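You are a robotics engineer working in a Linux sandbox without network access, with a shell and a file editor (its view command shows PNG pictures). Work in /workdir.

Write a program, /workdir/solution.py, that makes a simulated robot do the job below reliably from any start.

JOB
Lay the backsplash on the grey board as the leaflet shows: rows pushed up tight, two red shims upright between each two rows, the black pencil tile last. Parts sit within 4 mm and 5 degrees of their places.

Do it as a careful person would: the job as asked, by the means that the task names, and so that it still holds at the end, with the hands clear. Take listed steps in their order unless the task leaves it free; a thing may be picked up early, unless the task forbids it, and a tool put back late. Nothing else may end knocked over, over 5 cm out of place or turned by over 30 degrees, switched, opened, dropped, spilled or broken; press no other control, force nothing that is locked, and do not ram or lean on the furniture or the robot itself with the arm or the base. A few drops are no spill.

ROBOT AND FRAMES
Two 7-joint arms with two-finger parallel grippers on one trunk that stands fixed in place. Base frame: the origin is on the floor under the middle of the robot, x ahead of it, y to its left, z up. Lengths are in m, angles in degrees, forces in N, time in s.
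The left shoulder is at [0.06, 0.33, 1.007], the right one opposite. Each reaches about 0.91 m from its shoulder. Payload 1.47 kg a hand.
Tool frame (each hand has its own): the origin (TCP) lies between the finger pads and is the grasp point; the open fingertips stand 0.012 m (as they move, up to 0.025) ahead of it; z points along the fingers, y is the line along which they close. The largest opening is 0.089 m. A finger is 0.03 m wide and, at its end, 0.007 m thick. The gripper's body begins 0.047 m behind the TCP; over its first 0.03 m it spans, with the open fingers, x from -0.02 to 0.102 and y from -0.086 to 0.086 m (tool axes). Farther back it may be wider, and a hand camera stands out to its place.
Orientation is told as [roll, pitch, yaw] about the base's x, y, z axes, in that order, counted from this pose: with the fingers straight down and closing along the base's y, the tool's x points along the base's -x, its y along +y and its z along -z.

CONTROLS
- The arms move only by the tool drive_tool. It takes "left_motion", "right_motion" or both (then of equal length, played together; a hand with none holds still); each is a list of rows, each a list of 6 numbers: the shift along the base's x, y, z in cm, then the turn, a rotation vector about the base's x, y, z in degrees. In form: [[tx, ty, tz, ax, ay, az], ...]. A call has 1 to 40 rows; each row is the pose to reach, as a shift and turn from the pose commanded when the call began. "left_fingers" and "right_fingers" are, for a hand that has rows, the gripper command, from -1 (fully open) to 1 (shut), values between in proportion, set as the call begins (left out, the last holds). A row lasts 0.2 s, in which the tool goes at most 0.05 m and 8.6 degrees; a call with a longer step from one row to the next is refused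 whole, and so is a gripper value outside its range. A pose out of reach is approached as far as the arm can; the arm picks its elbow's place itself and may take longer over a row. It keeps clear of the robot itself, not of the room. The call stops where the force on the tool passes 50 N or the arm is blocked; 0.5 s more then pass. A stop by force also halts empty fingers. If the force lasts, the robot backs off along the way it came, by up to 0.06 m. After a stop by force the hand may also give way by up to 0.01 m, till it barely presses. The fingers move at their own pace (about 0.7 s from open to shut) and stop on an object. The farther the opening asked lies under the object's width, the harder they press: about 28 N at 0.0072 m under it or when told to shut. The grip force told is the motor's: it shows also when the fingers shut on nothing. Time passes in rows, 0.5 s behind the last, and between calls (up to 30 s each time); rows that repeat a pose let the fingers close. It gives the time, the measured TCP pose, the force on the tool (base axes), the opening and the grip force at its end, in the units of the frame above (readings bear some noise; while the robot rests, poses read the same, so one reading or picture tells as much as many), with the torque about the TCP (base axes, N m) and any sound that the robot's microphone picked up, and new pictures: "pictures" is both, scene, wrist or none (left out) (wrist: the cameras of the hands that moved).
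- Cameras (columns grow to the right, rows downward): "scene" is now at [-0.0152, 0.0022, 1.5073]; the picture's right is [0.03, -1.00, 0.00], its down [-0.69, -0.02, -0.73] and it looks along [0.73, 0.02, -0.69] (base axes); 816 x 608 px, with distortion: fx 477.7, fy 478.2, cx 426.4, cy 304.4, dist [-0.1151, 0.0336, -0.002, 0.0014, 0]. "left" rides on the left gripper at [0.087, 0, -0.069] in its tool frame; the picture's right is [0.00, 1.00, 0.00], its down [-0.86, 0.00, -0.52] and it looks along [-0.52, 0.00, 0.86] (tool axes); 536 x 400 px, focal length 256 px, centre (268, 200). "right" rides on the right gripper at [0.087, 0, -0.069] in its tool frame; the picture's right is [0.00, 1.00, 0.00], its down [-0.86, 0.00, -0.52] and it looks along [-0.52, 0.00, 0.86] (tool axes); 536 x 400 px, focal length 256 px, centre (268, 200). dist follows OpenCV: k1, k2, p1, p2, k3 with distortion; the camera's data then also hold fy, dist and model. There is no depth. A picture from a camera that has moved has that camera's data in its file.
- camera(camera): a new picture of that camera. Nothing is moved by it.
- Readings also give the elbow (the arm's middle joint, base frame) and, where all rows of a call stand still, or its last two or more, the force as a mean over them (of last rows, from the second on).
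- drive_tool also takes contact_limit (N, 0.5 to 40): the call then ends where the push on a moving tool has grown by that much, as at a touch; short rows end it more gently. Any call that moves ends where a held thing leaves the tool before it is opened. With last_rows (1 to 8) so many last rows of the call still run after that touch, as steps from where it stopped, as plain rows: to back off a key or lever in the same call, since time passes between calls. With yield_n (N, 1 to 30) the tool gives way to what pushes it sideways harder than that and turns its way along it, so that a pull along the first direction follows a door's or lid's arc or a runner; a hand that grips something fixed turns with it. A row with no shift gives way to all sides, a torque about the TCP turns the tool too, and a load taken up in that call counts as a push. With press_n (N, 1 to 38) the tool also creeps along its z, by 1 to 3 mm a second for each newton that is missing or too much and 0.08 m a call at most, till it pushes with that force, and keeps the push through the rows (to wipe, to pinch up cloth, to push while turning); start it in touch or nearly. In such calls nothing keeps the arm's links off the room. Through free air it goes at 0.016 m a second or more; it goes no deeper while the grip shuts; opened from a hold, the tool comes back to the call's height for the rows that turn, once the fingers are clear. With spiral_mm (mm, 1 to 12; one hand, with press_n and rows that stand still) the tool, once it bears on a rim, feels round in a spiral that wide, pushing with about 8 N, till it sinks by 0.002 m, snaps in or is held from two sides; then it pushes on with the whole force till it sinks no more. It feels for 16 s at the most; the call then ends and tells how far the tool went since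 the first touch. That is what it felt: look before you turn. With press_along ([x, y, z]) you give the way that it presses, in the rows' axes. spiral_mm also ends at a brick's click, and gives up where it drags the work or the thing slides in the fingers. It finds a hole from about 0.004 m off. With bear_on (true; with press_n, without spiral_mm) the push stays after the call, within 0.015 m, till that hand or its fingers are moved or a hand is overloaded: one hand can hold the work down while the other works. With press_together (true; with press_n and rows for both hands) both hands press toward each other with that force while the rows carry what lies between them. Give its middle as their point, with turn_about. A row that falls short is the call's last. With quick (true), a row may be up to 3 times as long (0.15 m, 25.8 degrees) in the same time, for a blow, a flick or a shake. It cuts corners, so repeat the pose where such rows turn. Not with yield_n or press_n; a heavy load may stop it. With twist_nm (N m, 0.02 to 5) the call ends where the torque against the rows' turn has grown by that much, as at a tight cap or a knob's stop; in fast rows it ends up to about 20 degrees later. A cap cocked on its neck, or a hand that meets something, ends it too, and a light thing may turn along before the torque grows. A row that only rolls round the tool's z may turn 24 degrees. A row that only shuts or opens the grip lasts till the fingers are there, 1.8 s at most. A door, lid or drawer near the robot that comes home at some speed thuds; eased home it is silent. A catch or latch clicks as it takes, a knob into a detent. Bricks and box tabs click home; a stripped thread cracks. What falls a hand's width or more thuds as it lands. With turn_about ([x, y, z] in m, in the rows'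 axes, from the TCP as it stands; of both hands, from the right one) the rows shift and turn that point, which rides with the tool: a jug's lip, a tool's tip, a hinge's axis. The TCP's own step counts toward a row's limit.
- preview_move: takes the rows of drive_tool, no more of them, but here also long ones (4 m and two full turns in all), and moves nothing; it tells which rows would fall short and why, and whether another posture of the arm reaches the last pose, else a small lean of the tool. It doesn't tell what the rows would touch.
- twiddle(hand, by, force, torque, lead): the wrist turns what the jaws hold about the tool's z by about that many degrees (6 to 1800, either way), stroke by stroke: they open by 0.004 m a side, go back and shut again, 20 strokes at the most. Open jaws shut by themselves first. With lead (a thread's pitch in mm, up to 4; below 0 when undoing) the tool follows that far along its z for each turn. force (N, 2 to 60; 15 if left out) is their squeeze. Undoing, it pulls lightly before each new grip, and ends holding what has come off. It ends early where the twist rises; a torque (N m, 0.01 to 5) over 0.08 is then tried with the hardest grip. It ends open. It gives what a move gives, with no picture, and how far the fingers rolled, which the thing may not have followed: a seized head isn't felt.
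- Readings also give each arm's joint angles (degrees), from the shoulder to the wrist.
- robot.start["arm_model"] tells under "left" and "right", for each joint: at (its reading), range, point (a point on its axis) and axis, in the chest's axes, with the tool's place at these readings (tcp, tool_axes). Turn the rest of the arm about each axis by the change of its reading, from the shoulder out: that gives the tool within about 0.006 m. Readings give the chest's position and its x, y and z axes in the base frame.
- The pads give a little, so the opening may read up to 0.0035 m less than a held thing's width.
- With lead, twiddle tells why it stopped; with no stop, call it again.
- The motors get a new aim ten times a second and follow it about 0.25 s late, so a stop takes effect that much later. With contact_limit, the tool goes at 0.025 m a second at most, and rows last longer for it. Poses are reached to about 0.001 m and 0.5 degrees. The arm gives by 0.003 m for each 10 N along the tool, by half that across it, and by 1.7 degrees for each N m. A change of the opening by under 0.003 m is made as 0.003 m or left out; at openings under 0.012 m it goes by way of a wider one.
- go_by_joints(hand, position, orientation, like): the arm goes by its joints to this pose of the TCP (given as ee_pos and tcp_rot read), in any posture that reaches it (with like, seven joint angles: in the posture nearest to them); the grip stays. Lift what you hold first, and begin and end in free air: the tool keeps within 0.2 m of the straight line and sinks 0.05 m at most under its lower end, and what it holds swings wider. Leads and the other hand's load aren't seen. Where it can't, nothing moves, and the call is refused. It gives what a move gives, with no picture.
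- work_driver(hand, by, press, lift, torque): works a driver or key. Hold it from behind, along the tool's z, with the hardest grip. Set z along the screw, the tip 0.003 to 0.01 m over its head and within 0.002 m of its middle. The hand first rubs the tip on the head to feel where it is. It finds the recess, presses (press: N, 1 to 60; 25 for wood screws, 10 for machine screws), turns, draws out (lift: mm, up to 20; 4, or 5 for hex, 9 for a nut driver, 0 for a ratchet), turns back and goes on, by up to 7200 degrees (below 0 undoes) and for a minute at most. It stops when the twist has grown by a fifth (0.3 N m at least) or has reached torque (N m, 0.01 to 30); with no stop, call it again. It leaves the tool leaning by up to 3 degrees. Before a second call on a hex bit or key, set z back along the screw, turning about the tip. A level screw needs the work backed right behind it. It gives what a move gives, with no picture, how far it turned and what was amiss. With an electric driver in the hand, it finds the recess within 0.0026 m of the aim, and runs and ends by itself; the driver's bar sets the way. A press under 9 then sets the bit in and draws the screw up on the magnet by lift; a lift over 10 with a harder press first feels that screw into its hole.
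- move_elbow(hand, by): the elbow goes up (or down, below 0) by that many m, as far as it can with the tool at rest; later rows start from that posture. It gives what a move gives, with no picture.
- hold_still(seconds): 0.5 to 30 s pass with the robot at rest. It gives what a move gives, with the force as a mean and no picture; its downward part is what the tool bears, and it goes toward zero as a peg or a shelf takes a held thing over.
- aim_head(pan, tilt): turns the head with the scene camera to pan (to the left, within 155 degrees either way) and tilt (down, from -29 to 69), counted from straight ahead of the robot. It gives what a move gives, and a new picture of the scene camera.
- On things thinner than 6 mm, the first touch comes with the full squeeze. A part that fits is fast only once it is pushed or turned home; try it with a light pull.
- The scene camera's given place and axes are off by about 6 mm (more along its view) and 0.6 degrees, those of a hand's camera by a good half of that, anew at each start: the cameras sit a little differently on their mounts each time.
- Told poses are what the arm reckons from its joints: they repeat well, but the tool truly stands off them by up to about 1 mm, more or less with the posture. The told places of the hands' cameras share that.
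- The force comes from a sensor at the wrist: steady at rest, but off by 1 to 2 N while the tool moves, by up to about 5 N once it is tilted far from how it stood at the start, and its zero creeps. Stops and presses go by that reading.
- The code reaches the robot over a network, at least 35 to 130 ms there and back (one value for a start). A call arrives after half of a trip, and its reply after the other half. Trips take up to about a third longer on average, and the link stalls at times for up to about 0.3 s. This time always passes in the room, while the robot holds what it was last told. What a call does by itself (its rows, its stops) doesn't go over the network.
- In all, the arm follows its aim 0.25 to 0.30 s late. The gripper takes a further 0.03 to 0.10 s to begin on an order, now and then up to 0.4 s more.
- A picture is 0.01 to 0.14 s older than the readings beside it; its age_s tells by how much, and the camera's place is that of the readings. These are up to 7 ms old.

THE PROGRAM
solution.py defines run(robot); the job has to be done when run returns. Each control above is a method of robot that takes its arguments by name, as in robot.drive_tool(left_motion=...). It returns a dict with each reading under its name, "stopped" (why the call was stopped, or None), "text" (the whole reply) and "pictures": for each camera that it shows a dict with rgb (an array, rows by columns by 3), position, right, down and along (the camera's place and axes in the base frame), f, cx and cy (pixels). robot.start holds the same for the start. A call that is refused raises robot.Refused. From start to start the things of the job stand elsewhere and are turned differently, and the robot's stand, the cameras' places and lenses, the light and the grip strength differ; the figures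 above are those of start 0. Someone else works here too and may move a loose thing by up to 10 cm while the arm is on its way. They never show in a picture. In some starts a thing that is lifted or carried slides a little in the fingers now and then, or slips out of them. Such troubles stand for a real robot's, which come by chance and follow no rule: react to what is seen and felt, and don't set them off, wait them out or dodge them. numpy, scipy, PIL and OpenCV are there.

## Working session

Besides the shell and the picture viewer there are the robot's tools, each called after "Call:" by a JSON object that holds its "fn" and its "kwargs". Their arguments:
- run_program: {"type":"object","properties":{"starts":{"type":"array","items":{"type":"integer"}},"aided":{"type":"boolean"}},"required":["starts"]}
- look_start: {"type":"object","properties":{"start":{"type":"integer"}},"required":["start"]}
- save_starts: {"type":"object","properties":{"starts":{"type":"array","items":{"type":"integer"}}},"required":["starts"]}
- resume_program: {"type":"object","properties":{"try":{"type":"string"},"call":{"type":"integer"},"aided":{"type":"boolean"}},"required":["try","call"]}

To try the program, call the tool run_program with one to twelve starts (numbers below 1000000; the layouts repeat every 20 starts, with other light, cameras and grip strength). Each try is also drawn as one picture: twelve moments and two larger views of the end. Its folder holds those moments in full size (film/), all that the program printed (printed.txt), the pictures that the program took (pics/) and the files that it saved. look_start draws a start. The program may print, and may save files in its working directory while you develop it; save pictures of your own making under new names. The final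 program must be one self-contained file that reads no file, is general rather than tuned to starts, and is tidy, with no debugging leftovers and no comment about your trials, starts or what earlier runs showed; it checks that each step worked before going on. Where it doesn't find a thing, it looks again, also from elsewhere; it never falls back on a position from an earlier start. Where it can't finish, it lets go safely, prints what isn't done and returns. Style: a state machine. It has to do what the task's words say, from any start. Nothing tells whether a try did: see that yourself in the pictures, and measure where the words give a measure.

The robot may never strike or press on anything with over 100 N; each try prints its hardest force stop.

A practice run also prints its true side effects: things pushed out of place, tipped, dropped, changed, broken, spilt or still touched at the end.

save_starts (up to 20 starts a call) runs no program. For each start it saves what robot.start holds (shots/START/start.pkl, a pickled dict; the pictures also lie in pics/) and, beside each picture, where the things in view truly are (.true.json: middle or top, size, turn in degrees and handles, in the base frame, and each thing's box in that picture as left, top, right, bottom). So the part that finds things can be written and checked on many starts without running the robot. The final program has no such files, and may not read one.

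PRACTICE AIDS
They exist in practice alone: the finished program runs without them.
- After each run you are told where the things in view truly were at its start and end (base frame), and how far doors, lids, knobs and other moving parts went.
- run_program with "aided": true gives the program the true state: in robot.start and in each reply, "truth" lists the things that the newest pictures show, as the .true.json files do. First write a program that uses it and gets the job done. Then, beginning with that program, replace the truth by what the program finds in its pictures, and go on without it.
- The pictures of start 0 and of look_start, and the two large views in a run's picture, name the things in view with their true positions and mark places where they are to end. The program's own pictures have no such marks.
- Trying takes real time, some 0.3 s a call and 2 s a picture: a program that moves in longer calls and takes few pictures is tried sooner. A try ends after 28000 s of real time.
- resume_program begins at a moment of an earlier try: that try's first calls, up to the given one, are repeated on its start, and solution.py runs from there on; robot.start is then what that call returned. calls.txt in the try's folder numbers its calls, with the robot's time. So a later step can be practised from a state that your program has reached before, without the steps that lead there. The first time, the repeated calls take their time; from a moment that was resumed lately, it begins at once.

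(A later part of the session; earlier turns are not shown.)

```bash
cd /workdir && cat src/c_arm.py src/d_bench.py
```

```text
# ------------------------------------------------------------------------------------------------------- arms
# A pose is (x, y, z, heading, tilt, roll).  The heading points from the fingers to the hand camera.  The tilt leans
# the hand away from that side, about the line along which the fingers close, and the roll leans it along that line.

WIDEST = 0.0889
FINGER_WIDTH, FINGER_THICKNESS = 0.031, 0.007
EASY_STRETCH, LONGEST_STRETCH = 0.615, 0.651          # from the shoulder to the wrist
ELBOW_UP, WRIST_BACK = [-20, -45, 0, 145, 0, 80, -20], [0, 45, 0, 135, 0, -70, 0]          # joint angles


class Setback(Exception):
    """A step went otherwise than planned; the job looks at the bench anew."""


def pose_at(point, heading, tilt=0.0, roll=0.0):
    return np.append(point, (heading, tilt, roll))


def shifted(pose, by):
    return pose + pose_at(by, 0)


def raised(pose, by):
    return shifted(pose, by * UP)


def at_height(pose, z):
    return raised(pose, z - pose[2])


def tool_frame(position, orientation):
    return Frame(np.array(position, float),
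                 Rotation.from_euler("xyz", orientation, degrees=True).as_matrix() * (-1, 1, -1))


def frame_of(pose):
    return tool_frame(pose[:3], (pose[5], pose[4], pose[3] + 180))


def pose_of(tool):
    roll, tilt, yaw = Rotation.from_matrix(tool.axes * (-1, 1, -1)).as_euler("xyz", degrees=True)
    return pose_at(tool.origin, wrap(yaw - 180, 360), tilt, roll)


def fingertip(opening):
    """How far the fingertips stand ahead of the grasp point."""
    return np.interp(opening, (0, 0.004, 0.018, 0.031, 0.05, 0.067, 0.089),
                     (0.0245, 0.0251, 0.0257, 0.0251, 0.0231, 0.0198, 0.0127))


def hang(opening, tilt):
    """How far the lowest corner of the fingers lies under the grasp point."""
    return fingertip(opening) * np.cos(np.radians(tilt)) + FINGER_WIDTH / 2 * abs(np.sin(np.radians(tilt)))


def pose_on(tips, opening, tilt):
    """The pose that heads along a frame's first axis, with the fingers' lowest corner at its origin or just short."""
    axes = frame_of(pose_at(UP, 0, tilt)).axes
    lead = axes[0] @ (-FINGER_WIDTH / 2, 0, fingertip(opening))
    return pose_of(Frame(tips.outward((-max(lead, 0), 0, hang(opening, tilt))), tips.axes @ axes))


class Arm:
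    """One arm with its gripper and camera.  It keeps track of the pose that the motors were last told."""

    def __init__(self, robot, side):
        self.robot, self.side = robot, side
        self.sign = 1 if side == "left" else -1
        self.shoulder = np.array([0.06, 0.33 * self.sign, 1.007])
        self.rest_pose = pose_at((0.30, 0.42 * self.sign, 1.02), 0)
        self.reply = robot.start
        self.pose, self.told = pose_of(self.tool), self.tool
        self.mount, self.grey = np.zeros(6), None

    def reading(self, name):
        return np.array(self.reply[f"{self.side}_{name}"], float)

    @property
    def tool(self):
        return tool_frame(self.reading("ee_pos"), self.reading("tcp_rot"))

    @property
    def opening(self):
        return float(self.reading("grip_width"))

    @property
    def drift(self):
        """How far the shoulder's joints are off their middles; they drift as the arm picks its elbow's place."""
        return abs(self.reading("joint angles")[[0, 2]]).max()

    @property
    def bent_back(self):
        """Whether the wrist has passed through the straight, from where only a move by the joints brings it back."""
        return self.reading("joint angles")[5] < 0

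    def holds(self, width):
        """Whether the shut fingers have stopped on a thing of this width."""
        return abs(self.opening - width + 0.0005) < 0.0025

    def handy(self, heading):
        """Of a heading and its opposite, the one that suits the wrist."""
        return wrap(heading + 20 * self.sign, 180) - 20 * self.sign

    def stretch(self, pose):
        """The distance from the shoulder to the wrist joint when the tool is a little above a pose."""
        axis = frame_of(pose).axes[:, 2]
        flange = pose[:3] + 0.04 * UP - 0.247 * axis - self.shoulder
        across = flange - (flange @ axis) * axis
        return np.linalg.norm(flange - 0.076 * across / np.linalg.norm(across))

    def reaches(self, pose):
        """Whether a pose is in reach; a hand that leans far back needs more distance from the shoulder."""
        return np.interp(pose[4], (28, 65), (0.15, 0.235)) < self.stretch(pose) < LONGEST_STRETCH

    def go(self, pose, posture):
        """Go by the joints to a pose, in the posture nearest to the given one; if refused, ask from nearer by."""
        for _ in range(4):
            try:
                self.reply = self.robot.go_by_joints(hand=self.side, position=pose[:3].tolist(), like=posture,
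                                                     orientation=[pose[5], pose[4], wrap(pose[3] + 180, 360)])
            except self.robot.Refused:
                self.glide(raised(self.pose + (pose - self.pose) * (0.25, 0.25, 0, 0.25, 0, 0), 0.03))
            else:
                self.pose, self.told = pose, frame_of(pose)
                self.arrived()
                return
        self.glide(pose)

    def home(self):
        self.go(self.rest_pose, ELBOW_UP)

    def arrived(self):
        """Whether the tool is at the pose that it was told; if not, the record goes on from where it is."""
        aim, tool = frame_of(self.pose), self.tool
        if np.linalg.norm(tool.origin - aim.origin) < 0.008 and abs(tool.axes - aim.axes).max() < 0.07:
            return True
        self.pose, self.told = pose_of(tool), tool
        return False

    def rest(self):
        """Leave the bench free for the other arm and for the head camera, and undo an awkward posture."""
        if not np.allclose(self.pose, self.rest_pose):
            clear = at_height(self.pose, max(self.pose[2], 0.89 if self.bent_back else 0.85))
            self.glide(*([clear] if self.bent_back else [clear, self.rest_pose]))
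            if self.bent_back or self.drift > 25:
                self.home()

    def drive(self, poses, opening=None, look=False, **options):
        """Play one row for each pose; tells why the arm was stopped, if it was."""
        if opening is not None:
            options[f"{self.side}_fingers"] = float(np.clip(1 - 2 * opening / WIDEST, -1, 1))
        while poses:
            count = 1
            while count < min(len(poses), 40) and abs(poses[count][3] - self.pose[3]) < 150:
                count += 1
            batch, poses = poses[:count], poses[count:]
            options[f"{self.side}_motion"] = [
                np.append((tool.origin - self.told.origin) * 100,
                          Rotation.from_matrix(tool.axes @ self.told.axes.T).as_rotvec(degrees=True)).tolist()
                for tool in map(frame_of, batch)]
            self.reply = self.robot.drive_tool(pictures="wrist" if look and not poses else "none", **options)
            self.follow(batch, bearing="press_n" in options)
            stopped, arrived = self.reply["stopped"], self.arrived()
            if "left the tool" in (stopped or ""):
                raise Setback(f"a part slipped from the {self.side} hand")
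            if stopped:
                return stopped
            if not arrived:
                raise Setback(f"the {self.side} arm fell short of its aim")
        return None

    def follow(self, batch, bearing):
        """Bring the record of the told pose up to date after a call."""
        tool, self.pose, path = self.tool, batch[-1], np.array([self.pose] + batch)
        if self.reply["stopped"]:
            path = np.concatenate([np.linspace(a, b, 20) for a, b in zip(path, path[1:])])
            misses = wrap(path - pose_of(tool), 360) * np.repeat((1, 0.002), 3)
            self.pose = path[np.linalg.norm(misses, axis=1).argmin()]
        if bearing:
            self.pose = at_height(self.pose, tool.origin[2])
        self.told = frame_of(self.pose)
        if not bearing and np.linalg.norm(self.reading("ft_force")) < 3.5:
            error = tool.origin - self.told.origin
            self.told = Frame(self.told.origin + error * np.where(abs(error) > 0.0015, 1, 0.2), self.told.axes)
            if Rotation.from_matrix(tool.axes @ self.told.axes.T).magnitude() > np.radians(0.9):
                self.told.axes = tool.axes

    def glide(self, *waypoints, opening=None, look=False):
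        """Move through free air, easing in and out of each waypoint."""
        poses, start = [], self.pose
        for goal in waypoints:
            change = goal - start
            count = int(np.ceil(max(np.linalg.norm(change[:3]) / 0.028, np.linalg.norm(change[3:]) / 5.2)))
            shares = np.linspace(0, 1, count + (count == 1) + 1)[1:]
            poses += [start + change * s * s * (3 - 2 * s) for s in shares]
            start = goal
        stopped = self.drive(poses + [start], opening, look)
        if stopped:
            raise Setback(f"the {self.side} arm was stopped: {stopped}")
        return self.view() if look else None

    def creep(self, *waypoints, step=0.001, **options):
        """Move slowly along straight lines; tells why the arm was stopped, if it was."""
        poses, start = [], self.pose
        for goal in waypoints:
            change = goal - start
            count = int(np.ceil(max(np.linalg.norm(change[:3]) / step, np.linalg.norm(change[3:]) / 0.7, 1)))
            poses += list(np.linspace(start, goal, count + 1)[1:])
            start = goal
        return self.drive(poses, **options)

    def feel(self, *waypoints, step=0.001, limit=3.0):
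        """Creep until something is touched; tells whether it was."""
        return bool(self.creep(*waypoints, step=step, contact_limit=limit))

    def set_fingers(self, opening):
        """Move the fingers; a stop by force halts them, so they are then told once more."""
        if self.drive([self.pose] * 4, opening) and self.drive([self.pose] * 4, opening):
            raise Setback(f"the {self.side} fingers were stopped")

    def view(self):
        """The hand camera's picture in the last reply, with the fingers masked."""
        gap, tip = self.opening / 2 - 0.001, fingertip(self.opening)
        blocks = ((0.0165, 0.0135, -0.03, tip + 0.001), (0.020, 0.024, -0.04, -0.008), (0.020, 0.035, -0.05, -0.028))
        hidden = [self.tool.outward([(x, sign * y, z) for x in (-half, half) for y in (gap, gap + thick) for z in zs])
                  for sign in (-1, 1) for half, thick, *zs in blocks]
        return View(self.reply["pictures"][self.side], self.mount, self.grey, hidden)

# ------------------------------------------------------------------------------------------------------ bench

FINGER_GAP = 0.011            # a row is laid this far from the one before it, which leaves room for a finger
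SHIM_PLAY = 0.003             # a shim goes into a gap this much wider than itself, where it cannot topple
LARGE_ERRORS = (0.004, 0.0027, 5.0)          # along u, along v and in yaw
SPAN_U, SPAN_V = (-0.07, 0.36), (-0.62, 0.62)
LEAST_ROOM, AMPLE_ROOM = FINGER_THICKNESS + 0.0035, FINGER_THICKNESS + 0.011
# The corners of the hand camera and of the gripper's body, in the tool's frame.
HAND_CORNERS = np.array([(x, sign * y, z) for sign in (-1, 1) for x, y, z in
                         ((0.105, 0.03, -0.045), (0.115, 0.03, -0.09), (0.02, 0.08, -0.047), (-0.02, 0.08, -0.047))])


@dataclass(eq=False)
class Slot:
    """A part's place in the pattern.  The part is first set down slack farther from the near batten."""
    kind: Kind
    row: int
    u: float
    v: float
    slack: float = 0.0
    part: Part = None
    pushed_to: float = None
    checked: bool = False
    corrections: int = 0

    @property
    def at_end(self):
        return abs(self.v) + self.kind.size[0] / 2 > SHIM_V

    @property
    def backed(self):
        """Whether something stops the part when it is pushed: the batten, a shim or, for the pencil, the last row."""
        return self.row == 0 or self.at_end

    def fill(self, part, pushed_to=None):
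        self.part, self.pushed_to, self.checked = part, pushed_to, False

    def __str__(self):
        return f"{self.kind.name} of row {self.row + 1} at {self.v * 1000:+.0f} mm"


def pattern():
    """The slots row by row, in the order of the work; the pencil tile makes a row of its own."""
    rows, edge = [], 0.0
    for row, tiles in enumerate((*ROWS, ((PENCIL, 0.0),))):
        slots = []
        for kind, v in tiles:
            slot = Slot(kind, row, row * PITCH - JOINT * (kind is PENCIL) + kind.size[1] / 2, v)
            slot.u += 0.0 if slot.backed else row * SPARE
            slot.slack = edge + FINGER_GAP + kind.size[1] / 2 - slot.u
            slots.append(slot)
        edge = max(slot.u + slot.kind.size[1] / 2 for slot in slots)
        if 0 < row < len(ROWS):
            slots += [Slot(SHIM, row, row * PITCH - JOINT / 2, v, SHIM_PLAY / 2) for v in (SHIM_V, -SHIM_V)]
        rows.append(slots)
    return rows


class Bench:
    """What is known of the bench: the board, the racks, the loose parts, the filled slots and the failed grips."""

    def __init__(self, board):
        self.board = board
        self.rows = pattern()
        self.slots = [slot for row in self.rows for slot in row]
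        self.loose, self.racks, self.leaflet_foot = [], {}, None
        self.found, self.doubted, self.failed_grips, self.drawn_from = [], [], [], []

    # -- what stands where

    @property
    def table(self):
        return self.board.origin[2] - BOARD.size[2]

    @property
    def parts(self):
        return self.loose + [slot.part for slot in self.slots if slot.part]

    def block(self, u, v, length, width, height):
        """A fixed thing that stands on the table."""
        middle = self.board.outward((u, v, height / 2 - BOARD.size[2]))
        return Part(middle, self.board.axes, Kind("fixture", None, (length, width, height), None))

    @property
    def things(self):
        """The table, the board with its battens, the racks and the parts."""
        (length, width, height), wide = BOARD.size, BATTEN_WIDTH
        battens = [self.block((length - wide) / 2, sign * (width + wide) / 2, length + wide, wide,
                              height + BATTEN_HEIGHT) for sign in (-1, 1)]
        battens.append(self.block(-wide / 2, 0, wide, width, height + BATTEN_HEIGHT))
        flats = [self.block(0, 0, 2.0, 2.0, 0), self.block(length / 2, 0, length, width, height)]
        return flats + battens + list(self.racks.values()) + self.parts

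    def floor(self, point):
        """The height of the highest thing under a point."""
        return max(thing.top for thing in self.things if thing.distance(point) < 0)

    def over_board(self, point):
        return self.block(BOARD.size[0] / 2, 0, *BOARD.size).distance(point) < 0

    def over_rack(self, point):
        return any(rack.distance(point) < 0 for rack in self.racks.values())

    def in_groove(self, part):
        return part.kind in (SHIM, EDGEWISE_SHIM) and self.over_rack(part.origin)

    def rack_beside(self, point):
        """The rack on the same side of the board as a point, or None."""
        return self.racks.get(np.sign(self.board.inward(point)[1]))

    def standing_shim(self, point):
        """A shim that stands along the rows at a point: in a rack, on the board or on the table."""
        floor = self.table + RACK_FLOOR * self.over_rack(point) + BOARD.size[2] * self.over_board(point)
        return Part(point, spin(self.board.yaw + 90), SHIM).resting_on(floor)

    def vacancy(self, near):
        """A point on top of the rack on the side of another point where there is room for a shim, or None."""
        rack, sign = self.rack_beside(near), np.sign(self.board.inward(near)[1])
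        if not rack:
            return None
        points = (rack.outward((0, sign * way * (RACK[1] / 2 - 0.02), RACK[2] / 2)) for way in (-1, 0, 1))
        shims = [part for part in self.loose if part.kind.colour == "red" and self.over_rack(part.origin)]
        return next((point for point in points if all(shim.distance(point) > 0.035 for shim in shims)), None)

    def missing(self):
        """The kinds of which fewer parts are known than the pattern asks for."""
        short = Counter(slot.kind.name for slot in self.slots) - Counter(part.kind.name for part in self.parts)
        return [kind for kind in (*TILES, SHIM) if short[kind.name]]

    def stock(self, slot):
        """The loose parts for a slot; a shim comes from the slot's own side for as long as there is one."""
        parts = [part for part in self.loose if part.kind is slot.kind]
        near = [part for part in parts if self.board.inward(part.origin)[1] * slot.v > 0]
        return near if near and slot.kind is SHIM else parts

    def strayed(self, part):
        """Whether a loose part has toppled or rests on another thing; a shim may first wait for room in the rack."""
        if part.kind in TILES or part.kind is FLAT_SHIM and self.vacancy(part.origin) is None:
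            return part.top > self.table + part.kind.size[2] + 0.003
        if part.kind is EDGEWISE_SHIM:
            return all(other.distance(part.origin) > 0.045 for other in self.loose if other.kind is SHIM)
        return part.kind is not SHIM or self.over_board(part.origin)

    def stuck(self, part):
        """Whether a part cannot be drawn along: it is in a groove, lies tilted, or has stayed put at an earlier try."""
        stayed = any(np.linalg.norm(point - part.origin) < 0.005 for point in self.drawn_from)
        return stayed or self.in_groove(part) or abs(part.axes[2, 2]) < 0.95

    def confirmed(self, part):
        """Take note of a doubt about a part; tells whether a search has just borne it out after the same doubt."""
        again = any(np.linalg.norm(point - part.origin) < 0.008 for point in self.doubted)
        self.doubted.append(part.origin)
        return again and part in self.found

    def admit(self, part):
        """Take note of a part that was found; if it lies all but in a place that is due, it counts as laid."""
        row = min(slot.row for slot in self.slots if not slot.part)
        slots = [slot for slot in self.rows[row] if not slot.part and slot.kind is part.kind and self.fits(slot, part)]
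        if slots:
            self.place(slots[0], part)
        else:
            self.loose.append(part)
            self.found.append(part)

    def place(self, slot, part):
        """Take note of a part in its slot; a tile is yet to be pushed, unless a later row stands behind it."""
        slot.fill(part, None if slot.kind is SHIM or self.open_behind(slot) else 0.0)

    def line_up(self):
        """Take note that the pencil tile has pushed the tiles of the last row into one line."""
        tiles = [slot for slot in self.rows[-2] if slot.kind is not SHIM]
        for slot in tiles:
            slot.u = min(other.u for other in tiles)

    # -- the pattern

    def target(self, slot, off_u=0.0, off_v=0.0):
        """The slot's part as it is to lie, or off that place by some amount."""
        return Part(self.board.outward((slot.u + off_u, slot.v + off_v, slot.kind.size[2] / 2)),
                    spin(self.board.yaw + 90), slot.kind)

    def error(self, slot, part=None):
        """How far a part, or else the slot's own, is from the slot's place: along u, along v and in yaw."""
        part = part or slot.part
        u, v, _ = self.board.inward(part.origin)
        return u - slot.u, v - slot.v, wrap(part.yaw - self.board.yaw - 90, slot.kind.turn)

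    def residue(self, slot):
        """The error of a laid part, less what a push is still to remove.

        A slight overlap with a neighbour is an error of measurement; with a larger one the part rests on it.
        Once a later row stands behind a part, only large errors count.
        """
        u, v, yaw = self.error(slot)
        low, high = self.lane(slot)
        within = np.clip(v, min(low - slot.v, 0), max(high - slot.v, 0))
        v = within if abs(v - within) < 0.002 else v
        errors = np.array([0, v, 0] if slot.pushed_to is None else [u - slot.pushed_to, v, yaw])
        return errors if self.open_behind(slot) else errors * (abs(errors) > LARGE_ERRORS)

    def in_place(self, slot):
        """Whether a part is pushed up and within tolerance; the tiles fix the yaw of a shim, so its lean counts."""
        u, v, angle = self.error(slot)
        if slot.kind is SHIM:
            angle = np.degrees(np.arccos(min(slot.part.axes[2, 2], 1)))
        return (slot.kind is SHIM or slot.pushed_to == 0) and all(np.abs([u, v, angle]) <= TOLERANCE)

    def fits(self, slot, part):
        """Whether a part lies on the board so near a slot's place that a push or a shift brings it there."""
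        u, v, yaw = self.error(slot, part)
        least = -0.006 if slot.kind is SHIM else 2 * self.aim(slot) - SHIM_PLAY
        return least < u < 0.015 and abs(v) < 0.01 and abs(yaw) < 6 and part.top < self.target(slot).top + 0.002

    def aim(self, slot):
        """How far short of its place a tile is to be pushed for now: it leaves a gap until its shim is in."""
        waiting = any(other.kind is SHIM and not other.part and abs(other.v - slot.v) < slot.kind.size[0] / 2
                      for other in self.rows[slot.row])
        return SHIM_PLAY if waiting else 0.0

    def open_behind(self, slot):
        return not any(other.part for other in self.slots if other.row > slot.row)

    def lane(self, slot):
        """The range of v within which a slot's tile fits between the battens and its laid neighbours."""
        low, high = -BOARD.size[1] / 2, BOARD.size[1] / 2
        for other in self.rows[slot.row]:
            if other.part and other is not slot and other.kind is not SHIM and slot.kind is not SHIM:
                v = self.board.inward(other.part.origin)[1]
                if other.v > slot.v:
                    high = min(high, v - other.part.half[0])
                else:
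                    low = max(low, v + other.part.half[0])
        return low + slot.kind.size[0] / 2, high - slot.kind.size[0] / 2

    # -- room for the hand

    def clearance(self, points, apart_from=None):
        """Distances, seen from above, of some points from all that rises above them; fingers thicken farther up."""
        distances = [np.ones(points.shape[:-1])]
        for thing in self.things:
            rise = thing.top - points[..., 2]
            if thing is not apart_from and rise.max() > 0.002:
                bulge = np.interp(rise, (0.0076, 0.008, 0.036, 0.045), (0, 0.007, 0.007, 0.016))
                distances.append(np.where(rise > 0.002, thing.distance(points) - bulge, 1))
        return np.min(distances, 0)

    def room(self, part, tips):
        """The free width beside a part, on its worse side, for fingertips that go down to a frame.

        It is below zero where the same grip has failed before, and the more so the more often.
        """
        failures = sum(np.linalg.norm(tips.origin - failed.origin) < 0.006
                       and abs(tips.axes[:, 1] @ failed.axes[:, 1]) > 0.98 for failed in self.failed_grips)
        if failures:
            return -0.004 * failures
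        if part.kind is SHIM and self.in_groove(part):
            gaps = [other.distance(tips.origin) for other in self.loose if other is not part and self.in_groove(other)]
            return AMPLE_ROOM if min(gaps, default=1.0) > FINGER_WIDTH / 2 + 0.002 else 0.0
        along, widths = np.linspace(-1, 1, 13) * (FINGER_WIDTH / 2 + 0.002), np.arange(0, AMPLE_ROOM, 0.0005)
        sides = np.array([lattice(along, sign * (part.half[1] + widths)) for sign in (-1, 1)])
        free = self.clearance(tips.outward(sides), part).min((0, 1)) > 0
        return AMPLE_ROOM if free.all() else widths[free.argmin()]

    def hand_is_clear(self, pose):
        """Whether the hand stays above all things, and in front of the leaflet."""
        corners = frame_of(pose).outward(HAND_CORNERS)
        u, v, h = self.board.inward(np.linspace(corners[:, None], corners[None], 5)).T
        if np.any(u - LEAFLET_SLOPE * h > np.interp(v, *self.leaflet_foot)):
            return False
        return h.min() > SHIM.size[2] + 0.005 or self.clearance(corners - 0.005 * UP).min() > 0

    def free_spots(self, kind, yaw, sign, span_v):
        """A part laid at spots on one side of the table: first those with ample room, and of these the nearest."""
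        us, vs = np.arange(0.21, kind.size[0] / 2 - 0.011, -0.015), sign * np.arange(*span_v, 0.015)
        spots = [Part(point, spin(yaw), kind).resting_on(self.table)
                 for point in self.board.outward(lattice(us, vs)).reshape(-1, 3)]
        rooms = self.clearance(np.array([spot.footprint for spot in spots])).min((1, 2))
        ways = np.linalg.norm([spot.origin - self.board.outward((0.13, 0, 0)) for spot in spots], axis=1)
        return [spots[k] for k in np.argsort(ways / 50 - np.minimum(rooms, 0.035))]
```

```bash
cd /workdir && sed -n 1,440p src/e_job.py
```

```text
# -------------------------------------------------------------------------------------------------------- job

CARRY_HEIGHT = 0.052          # of a carried part's underside above the board, which clears the standing shims
TILTS = (0, 10, 20, 28)
STEEP_TILTS = (*TILTS, 40)          # for a fallen shim, which may lie close to the leaflet
HEAD_POSES = ((0, 55), (15, 48), (-15, 48), (0, 64))
GRIP_OFFSETS = (0, -0.01, 0.01, -0.02, 0.02, -0.028, 0.028)
SHIM_GRIP_OFFSETS = {SHIM: (0, -0.006, 0.006), CROSSWISE_SHIM: (-0.009, 0.009)}
SHIM_NUDGES = [(0.00075 * step, 0) for step in (0, 2, -2, 1, -1, 3, -3, 4, -4)]
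GROOVE_NUDGES = sorted(np.arange(-0.003, 0.0031, 0.0004), key=abs)
TILE_NUDGES = ((0, 0), (0.003, 0), (0, 0.003), (0, -0.003), (0.003, 0.005), (0.003, -0.005))
CORRECT_FROM = np.array([0.0028, 0.0021, 3.0])          # errors along u, along v and in yaw
STRICTER_BY_ROW = np.array([0.0, 0.0002, 0.0])          # later rows, pushed up tight, use up more of the tolerance
CORRECTIONS_ALLOWED, SEARCHES_ALLOWED, SETBACKS_ALLOWED, STEPS_ALLOWED = 3, 3, 30, 900

Grip = namedtuple("Grip", "cost arm tips pose room")


class State(Enum):
    FIND_BOARD = auto()
    SIGHT_BOARD = auto()
    CALIBRATE = auto()
    SURVEY = auto()
    READ_RACK = auto()
    SEEK = auto()
    CHOOSE = auto()
    APPROACH = auto()
    FREE = auto()
    GRIP = auto()
    CARRY = auto()
    SET_DOWN = auto()
    INSPECT = auto()
    SHIFT = auto()
    CENTRE = auto()
    PUSH = auto()
    CHECK = auto()
    PARK = auto()
    STAND_UP = auto()
    TURN_OVER = auto()
    RECOVER = auto()
    FINISH = auto()
    DONE = auto()


class Job:
    """The state machine: each state has a method of its name, which returns the next state."""

    def __init__(self, robot):
        self.robot = robot
        self.arms = [Arm(robot, "left"), Arm(robot, "right")]
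        self.head_poses = cycle(HEAD_POSES)
        self.head_mount = self.head_grey = self.head_sighting = None
        self.bench = None
        self.arm = self.part = self.plan = self.held = None
        self.slot = None                      # where the part in work is to go; None if it is to be parked
        self.disturbed = False                # whether something may have struck the laid parts
        self.searches = self.setbacks = self.steps = 0

    def run(self):
        state = State.FIND_BOARD
        while state is not State.DONE:
            self.steps += 1
            try:
                state = getattr(self, state.name.lower())()
            except (Setback, self.robot.Refused) as setback:
                print(f"Setback in {state.name}: {setback}")
                self.setbacks += 1
                if state is State.FINISH:
                    return
                state = State.RECOVER if self.setbacks < SETBACKS_ALLOWED + 4 else State.FINISH

    # -- getting to know the bench

    def turn_head(self):
        pan, tilt = next(self.head_poses)
        return self.robot.aim_head(pan=pan, tilt=tilt)["pictures"]["scene"]

    def head_look(self):
        for arm in self.arms:
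            arm.rest()
        return View(self.robot.camera(camera="scene")["pictures"]["scene"], self.head_mount, self.head_grey)

    def find_board(self):
        for arm in self.arms:
            arm.home()
        base = Frame(np.zeros(3), np.eye(3))
        for _ in HEAD_POSES:
            view = View(self.turn_head())
            view.grey = view.mean_logs(lattice(np.arange(0.35, 0.75, 0.01), np.arange(-0.45, 0.45, 0.01), BOARD_HEIGHT))
            for found in search(view, BOARD, base, (0.3, 0.8), (-0.35, 0.35), BOARD_HEIGHT - BOARD.size[2], cell=0.004):
                board = Frame(found.origin, spin(wrap(found.yaw, 90)))
                board.origin = board.outward((-BOARD.size[0] / 2, 0, BOARD.size[2] / 2))
                screws = self.screws_in(view, board, 0.012)
                if len(screws) >= 4:
                    self.bench, self.head_sighting = Bench(board), (view, screws)
                    self.head_grey = self.grey_card(view)
                    return State.SIGHT_BOARD
        print("The board was not found.")
        return State.FINISH

    @staticmethod
    def screws_in(view, board, radius):
        """The board's screws that a view shows within a radius of their places, each with its point and pixel."""
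        found = [(screw, find_screw(view, board.outward(screw), radius)) for screw in SCREWS]
        return [(screw, point, view.project(point)) for screw, point in found if point is not None]

    def grey_card(self, view):
        face = lattice(np.linspace(0.03, 0.25, 12), np.linspace(-0.11, 0.11, 12))
        return view.mean_logs(self.bench.board.outward(face))

    def sight_board(self):
        """The head camera may be some centimetres out, so a hand camera corrects the board's place."""
        board = self.bench.board
        self.take(self.arms[0])
        view = self.arm.glide(pose_at(board.outward((0.11, 0.0, 0.19)), board.yaw, 20), opening=0.0, look=True)
        offsets = [point - board.outward(screw) for screw, point, _ in self.screws_in(view, board, 0.06)]
        if len(offsets) < 4:
            raise Setback("the hand camera does not see the board's screws")
        self.bench.board = Frame(board.origin + np.median(offsets, 0), board.axes)
        return State.CALIBRATE

    def calibrate(self):
        """Feel the board's height, then fit its place and the three cameras' mounts to the screws seen."""
        board, heights, sightings = self.bench.board, [], [(2, *self.head_sighting)]
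        for index, arm in enumerate(self.arms):
            self.take(arm)
            for u, v, h, heading, tilt in ((0.11, 0.0, 0.19, 0, 20), (0.13, 0.0, 0.18, -90, 15),
                                           (0.13, 0.06, 0.09, -90, 0), (0.07, 0.09, 0.08, 0, 0)):
                pose = pose_at(board.outward((u, v * arm.sign, h)), board.yaw + heading * arm.sign, tilt)
                view = arm.glide(pose, opening=0.0, look=True)
                sightings.append((index, view, self.screws_in(view, board, 0.028)))
                if arm.grey is None:
                    arm.grey = self.grey_card(view)
            arm.glide(at_height(arm.pose, board.origin[2] + hang(0, 0) + 0.012))
            if not arm.feel(raised(arm.pose, -0.03), limit=3.5):
                raise Setback("the board was not felt")
            heights.append(arm.tool.origin[2] - hang(0, 0))

        def board_of(values):
            origin = np.append(board.origin[:2] + values[:2], np.mean(heights))
            return Frame(origin, spin(board.yaw + np.degrees(values[2])))

        def misses(values):
            mounts, placed, result = values[3:].reshape(3, 6), board_of(values), []
            for index, view, screws in sightings:
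                view.remount(mounts[index])
                result += [view.project(placed.outward(screw)) - pixel for screw, _, pixel in screws]
            return np.concatenate(result)

        doubt = np.concatenate([[1, 1, 1], np.tile([0.004] * 3 + [0.007] * 3, 2), [0.007] * 3 + [0.011] * 3])
        values = np.zeros(len(doubt))
        for softness in (5.0, 0.4):
            values = least_squares(lambda x: np.append(misses(x), 0.3 * x / doubt), values,
                                   loss="soft_l1", f_scale=softness, x_scale=0.001).x
        if len(misses(values)) < 40 or np.median(abs(misses(values))) > 0.7:
            raise Setback("the cameras do not agree on the board")
        self.bench.board = board_of(values)
        self.arms[0].mount, self.arms[1].mount, self.head_mount = values[3:].reshape(3, 6)
        return State.SURVEY

    def survey(self):
        """Find the tiles on the table, the shims in their racks and the leaflet with the head camera."""
        view, bench = self.head_look(), self.bench
        bench.loose = []
        guesses = [part for kind in TILES
                   for part in search(view, kind, bench.board, SPAN_U, SPAN_V, bench.table, bench.parts)]
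        for guess in sorted(guesses, key=lambda part: -part.match):
            taken = any(other.distance(guess.origin) < 0 or guess.distance(other.origin) < 0 for other in bench.parts)
            if guess.kind in bench.missing() and guess.match > 0.45 and not taken:
                part = refine([view], guess, reach=0.005)
                if part.match > 0.7 and not bench.over_board(part.origin):
                    bench.loose.append(part)
        for sign in (-1, 1):
            shims = []
            for point in red_patches(view, bench.board, (0.26, 0.34), sorted((sign * 0.2, sign * 0.45)),
                                     bench.table + 0.033):
                shim = Part(point, spin(bench.board.yaw + 90), SHIM).resting_on(bench.table + RACK_FLOOR)
                shims.append(self.fit_upper_edges([view], shim, 0.005))
            shims = [shim for shim in shims if shim.match > 0.6]
            if len(shims) == 3:
                u, v, _ = bench.board.inward(np.mean([shim.origin for shim in shims], 0))
                bench.racks.setdefault(sign, bench.block(u, v, *RACK))
            bench.loose += shims
        if bench.leaflet_foot is None:
            bench.leaflet_foot = white_front(view, bench.board, (0.335, 0.48), SPAN_V, bench.table)
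        return State.CHOOSE

    def fit_upper_edges(self, views, shim, reach):
        """Fit a shim that stands along the rows by as much of it as rises well above a rack."""
        return refine(views, shim, UNTURNED, reach, max(shim.top - SHIM.depth, self.bench.table + RACK[2] + 0.003))

    # -- searching for a lost part

    def read_rack(self):
        """Find the shims in a rack anew, for one that falls there may knock the others along the groove."""
        bench, rack = self.bench, self.bench.rack_beside(self.part.origin)
        views, fits = self.look_around(rack.origin, 0.10), []
        floor = bench.table + RACK_FLOOR
        for v in np.arange(-0.072, 0.073, 0.006) if views else ():
            standing = bench.standing_shim(rack.outward((0, v, 0)))
            edgewise = Part(standing.origin, rack.axes, EDGEWISE_SHIM).resting_on(floor)
            fits += [fit_standing(views, standing, standing.top - SHIM.depth),
                     self.fit_upper_edges(views, edgewise, 0.005)]
        bench.loose = [part for part in bench.loose if not bench.in_groove(part) or rack.distance(part.origin) > 0]
        for shim in sorted(fits, key=lambda shim: -shim.match):
            apart = all(other.distance(shim.origin) > shim.half[:2].max() - 0.004
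                        for other in bench.loose if bench.in_groove(other))
            if shim.match > 0.7 and shim.axes[2, 2] > 0.985 and apart and SHIM in bench.missing():
                bench.admit(shim.resting_on(floor))
        return State.CHOOSE

    def seek(self):
        """Search for a part that is unaccounted for: follow up each sign of its colour with a close look."""
        bench, sought = self.bench, self.bench.missing()
        sought += [kind for kind in UPTURNED if any(other.size == kind.size for other in sought)]
        for view in self.overviews():
            for colour in dict.fromkeys(kind.colour for kind in sought):
                kinds = [kind for kind in sought if kind.colour == colour]
                for point in self.signs(view, kinds)[:2]:
                    part = self.examine(point, kinds)
                    if part:
                        bench.admit(part)
                        return State.CHOOSE
        self.searches += 1
        self.turn_head()
        return State.SURVEY

    def overviews(self):
        """The head camera's picture, then those of the hands from above either side and above the board."""
        yield self.head_look()
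        board = self.bench.board
        for arm, v in zip(self.arms * 2, (0.38, -0.38, 0.05)):
            self.take(arm)
            yield arm.glide(pose_at(board.outward((0.18, v, 0.18)), board.yaw, 28), opening=WIDEST, look=True)

    def signs(self, view, kinds):
        """Points where a view shows something like one of some kinds, the likeliest first."""
        bench = self.bench
        if SHIM in kinds:
            return red_patches(view, bench.board, (SPAN_U[0], 0.44), SPAN_V, bench.board.origin[2], bench.parts)
        guesses = [part for kind in kinds
                   for part in search(view, kind, bench.board, SPAN_U, SPAN_V, bench.table + 0.008, bench.parts)]
        return [guess.origin for guess in sorted(guesses, key=lambda part: -part.match)]

    def look_around(self, point, h):
        """Views of a point from up to three sides, at a height above the board; none if fewer than two are in reach."""
        board, options = self.bench.board, []
        u, v, _ = board.inward(point)
        for arm, tilt in product(sorted(self.arms, key=lambda arm: np.linalg.norm(arm.shoulder - point)), (28, 0)):
            poses = [pose_at(board.outward((u + du - 0.0015 * tilt, v + dv, h)), board.yaw, tilt)
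                     for du, dv in ((0.027, 0), (-0.053, 0.085), (-0.053, -0.085))]
            options.append((arm, [pose for pose in poses if self.strain(arm, pose) < np.inf]))
        arm, poses = max(options, key=lambda option: len(option[1]))
        if len(poses) < 2:
            return []
        self.take(arm)
        return [arm.glide(pose, opening=WIDEST, look=True) for pose in poses]

    def examine(self, point, kinds):
        """Look closely at a point; gives the new part of one of some kinds that lies there, or None."""
        bench, views = self.bench, self.look_around(point, 0.16 if PENCIL in kinds else 0.10)
        if not views:
            return None
        part = self.shim_in(views, point) if SHIM in kinds else self.tile_in(views, point, kinds)
        if not part or any(other.kind.colour == part.kind.colour and other.distance(part.origin) < 0.003
                           and abs(other.origin[2] - part.origin[2]) < 0.004 for other in bench.parts):
            return None
        if part.kind is not SHIM:
            level = refine(views, part.resting_on(bench.floor(part.origin)), reach=0.004)
            part = level if level.match > part.match - 0.15 else part
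        if part.kind is FLAT_SHIM and abs(part.axes[2, 0]) < 0.2 and not self.roomy_grip(part):
            crosswise = replace(part, axes=part.axes @ spin(90), kind=CROSSWISE_SHIM)
            return crosswise if self.roomy_grip(crosswise) or not self.best_grip(part, None) else part
        return part

    def tile_in(self, views, point, kinds):
        """The tile near a point, which may lie tilted or on top of others."""
        bench = self.bench
        spans = [(middle - 0.04, middle + 0.04) for middle in bench.board.inward(point)[:2]]
        guesses = [guess for kind, lift in product(kinds, (0.0, 0.011, 0.022))
                   for guess in search(views[0], kind, bench.board, *spans, bench.table + lift, bench.parts)[:2]]
        part = best_match(refine(views, refine(views, guess, ANY_WAY, 0.01), ANY_WAY, 0.004) for guess in guesses)
        return part if part and part.match > 0.5 else None

    def shim_in(self, views, point):
        """The shim near a point, on its legs, on its head or fallen."""
        bench, masks = self.bench, [red_mask(view, point, self.bench.parts) for view in views]
        if min(map(cv2.countNonZero, masks)) < 30:
            return None
        middle, agreement = triangulate(views, masks, point), partial(overlap, views, masks)
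        guess = bench.standing_shim(middle)
        shim = fit_standing(views, guess, guess.top - 0.017)
        if shim.match < 0.85:
            shim = fit_fallen(views, masks, middle)
        shim = max((shim, replace(shim, axes=shim.axes * (-1, 1, -1))), key=agreement)
        return as_it_lies(shim) if agreement(shim) > 0.45 else None

    # -- deciding what comes next

    def choose(self):
        """Clear away what has strayed and find what is missing; otherwise go on with the first unfinished row."""
        bench = self.bench
        if self.setbacks > SETBACKS_ALLOWED or self.steps > STEPS_ALLOWED:
            return State.FINISH
        strays = [part for part in bench.loose if bench.strayed(part)]
        if strays:
            self.slot, self.part = None, max(strays, key=lambda part: part.top)
            self.plan = self.best_grip(self.part, None)
            if not self.plan:
                raise Setback(f"the {self.part.kind.name} is out of reach")
            return State.APPROACH
        if bench.missing() and self.searches < SEARCHES_ALLOWED:
            return State.SEEK
        if self.disturbed:
            return State.CHECK
        for row in bench.rows:
            state = self.correction_in(row) or self.step_in(row)
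            if state:
                return state
        return State.FINISH

    def correction_in(self, row):
        """The state that corrects a part that was measured to be off its place, if there is one."""
        for slot in row:
            if slot.part and slot.corrections < CORRECTIONS_ALLOWED:
                residue = self.bench.residue(slot)
                off_u, off_v, turned = abs(residue) > CORRECT_FROM - slot.row * STRICTER_BY_ROW
                if (turned or off_u and residue[0] > 0) and self.bench.open_behind(slot):
                    state = State.PUSH
                elif off_u or off_v:
                    state = State.CENTRE if slot.kind is SHIM else State.SHIFT
                else:
                    continue
                self.slot, slot.corrections = slot, slot.corrections + 1
                return state
        return None

    def step_in(self, row):
        """Within a row: lay the tiles, narrow the gap, set the shims, push the tiles up tight, and check it all."""
        tiles = [slot for slot in row if slot.kind is not SHIM]
        if not all(slot.part for slot in tiles):
            return self.choose_part([slot for slot in tiles if not slot.part])
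        due = [slot for slot in tiles if slot.pushed_to != self.bench.aim(slot) and self.bench.open_behind(slot)]
        ends = [slot for slot in due if slot.backed]
        shims = [slot for slot in row if not slot.part]
        if shims and not ends:
            return self.choose_part(shims)
        if due:
            self.slot = min(ends or due, key=lambda slot: self.pusher(slot)[0] is not self.arm)
            return State.PUSH
        return None if all(slot.checked for slot in row) else State.CHECK

    def choose_part(self, empty):
        """Take the easiest part for one of some empty slots, those at the ends of the row first."""
        options = []
        for slot in empty:
            grips = [(self.best_grip(part, slot), part) for part in self.bench.stock(slot)]
            grip, part = min((pair for pair in grips if pair[0]), key=lambda pair: pair[0].cost, default=(None, None))
            if grip:
                options.append(((not slot.at_end, grip.room < LEAST_ROOM, grip.arm is not self.arm), slot, part, grip))
        if not options:
            print(f"No {empty[0].kind.name} is in sight and in reach.")
            return State.FINISH
        _, self.slot, self.part, self.plan = min(options, key=lambda option: option[0])
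        return State.APPROACH

    def strain(self, arm, *poses):
        """How awkward some poses are for an arm; infinite if one is out of reach or the hand has no room there."""
        if not all(arm.reaches(pose) and self.bench.hand_is_clear(pose) for pose in poses):
            return np.inf
        return 0.1 * (poses[0][4] + abs(poses[0][5])) + 100 * max(0.0, max(map(arm.stretch, poses)) - EASY_STRETCH)

    def easiest(self, poses, arms):
        """The arm and the pose that go together with the least strain."""
        arm, pose = min(product(arms, poses), key=lambda option: self.strain(*option) + option[0].stretch(option[1]))
        if self.strain(arm, pose) == np.inf:
            raise Setback("a place is out of reach")
        return arm, pose

    @staticmethod
    def tilts(part):
        return STEEP_TILTS if part.kind.colour == "red" and part.kind is not SHIM else TILTS

    def grips(self, part, slot):
        """Ways to take a part across its width: the frames of the fingertips, each with the room that they have.

        The fingers follow the slope of a part's top, unless that is only the thin edge of a shim.
        """
        farthest = max(part.half[0] + (-0.02 if slot else 0.008), 0.0)
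        offsets = SHIM_GRIP_OFFSETS.get(part.kind, [way for way in GRIP_OFFSETS if abs(way) <= farthest])
        for turn, offset in product(np.arange(0, 180, part.kind.turn), offsets):
            axes = (spin(part.yaw) if part.kind.size[0] == JOINT else part.axes) @ spin(turn)
            tips = Frame(part.outward((part.half[2] - part.kind.depth) * UP) + offset * axes[:, 0], axes)
            yield tips, self.bench.room(part, tips)

    def best_grip(self, part, slot):
        """The best way for either arm to take a part such that it also reaches the slot, if any, or None."""
        board, options = self.bench.board, []
        goal = self.bench.target(slot, slot.slack).origin if slot else part.origin
        for (tips, room), arm, tilt in product(self.grips(part, slot), self.arms, self.tilts(part)):
            tips = Frame(tips.origin, tips.axes @ spin(arm.handy(tips.yaw) - tips.yaw))
            poses, turned = [pose_on(tips, part.kind.size[1], tilt)], board.yaw - 90 * arm.sign
            if slot:
                poses.append(pose_at(goal + spin(turned - tips.yaw) @ (poses[0][:3] - part.origin), turned, tilt))
            cost = (self.strain(arm, *poses) + 100 * (room < LEAST_ROOM) + 500 * (AMPLE_ROOM - room)
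                    + 100 * abs(tips.inward(part.origin)[0]) + 0.02 * abs(tips.yaw)
                    + 10 * np.linalg.norm(part.origin - goal) + 20 * max(0.0, -arm.sign * board.inward(part.origin)[1]))
            if cost < np.inf:
                options.append(Grip(cost, arm, tips, poses[0], room))
        return min(options, key=lambda grip: grip.cost, default=None)

    def roomy_grip(self, part):
        """The best way to take a part that is to be parked, or None if the fingers have no room beside it."""
        plan = self.best_grip(part, None)
        return plan if plan and plan.room >= LEAST_ROOM else None

    # -- fetching a part

    def take(self, arm):
        """Give the bench to one arm."""
        for other in self.arms:
            if other is not arm or other.drift > 100:
                other.rest()
        self.arm = arm

    def hover(self, pose, opening, look=False):
        """Bring the empty hand above a pose, passing over all that stands on the bench."""
        arm, clear = self.arm, self.bench.board.origin[2] + CARRY_HEIGHT
        above = at_height(pose, max(clear + hang(0.018, pose[4]), pose[2] + 0.05))
        if arm.pose[2] < clear + hang(0.018, arm.pose[4]) - 0.004:
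            arm.glide(at_height(arm.pose, clear + hang(0.018, arm.pose[4])))
        return arm.glide(above, opening=opening, look=look)

    def facing(self, shim):
        """The pose in which the fingers stand at a shim's two edges and the camera sees its face."""
        heading = self.arm.handy(shim.yaw + 90)
        poses = [at_height(pose_at(shim.origin, heading, tilt), shim.top - SHIM.depth + hang(0.04, tilt))
                 for tilt in TILTS]
        return self.easiest(poses, [self.arm])[1]
```

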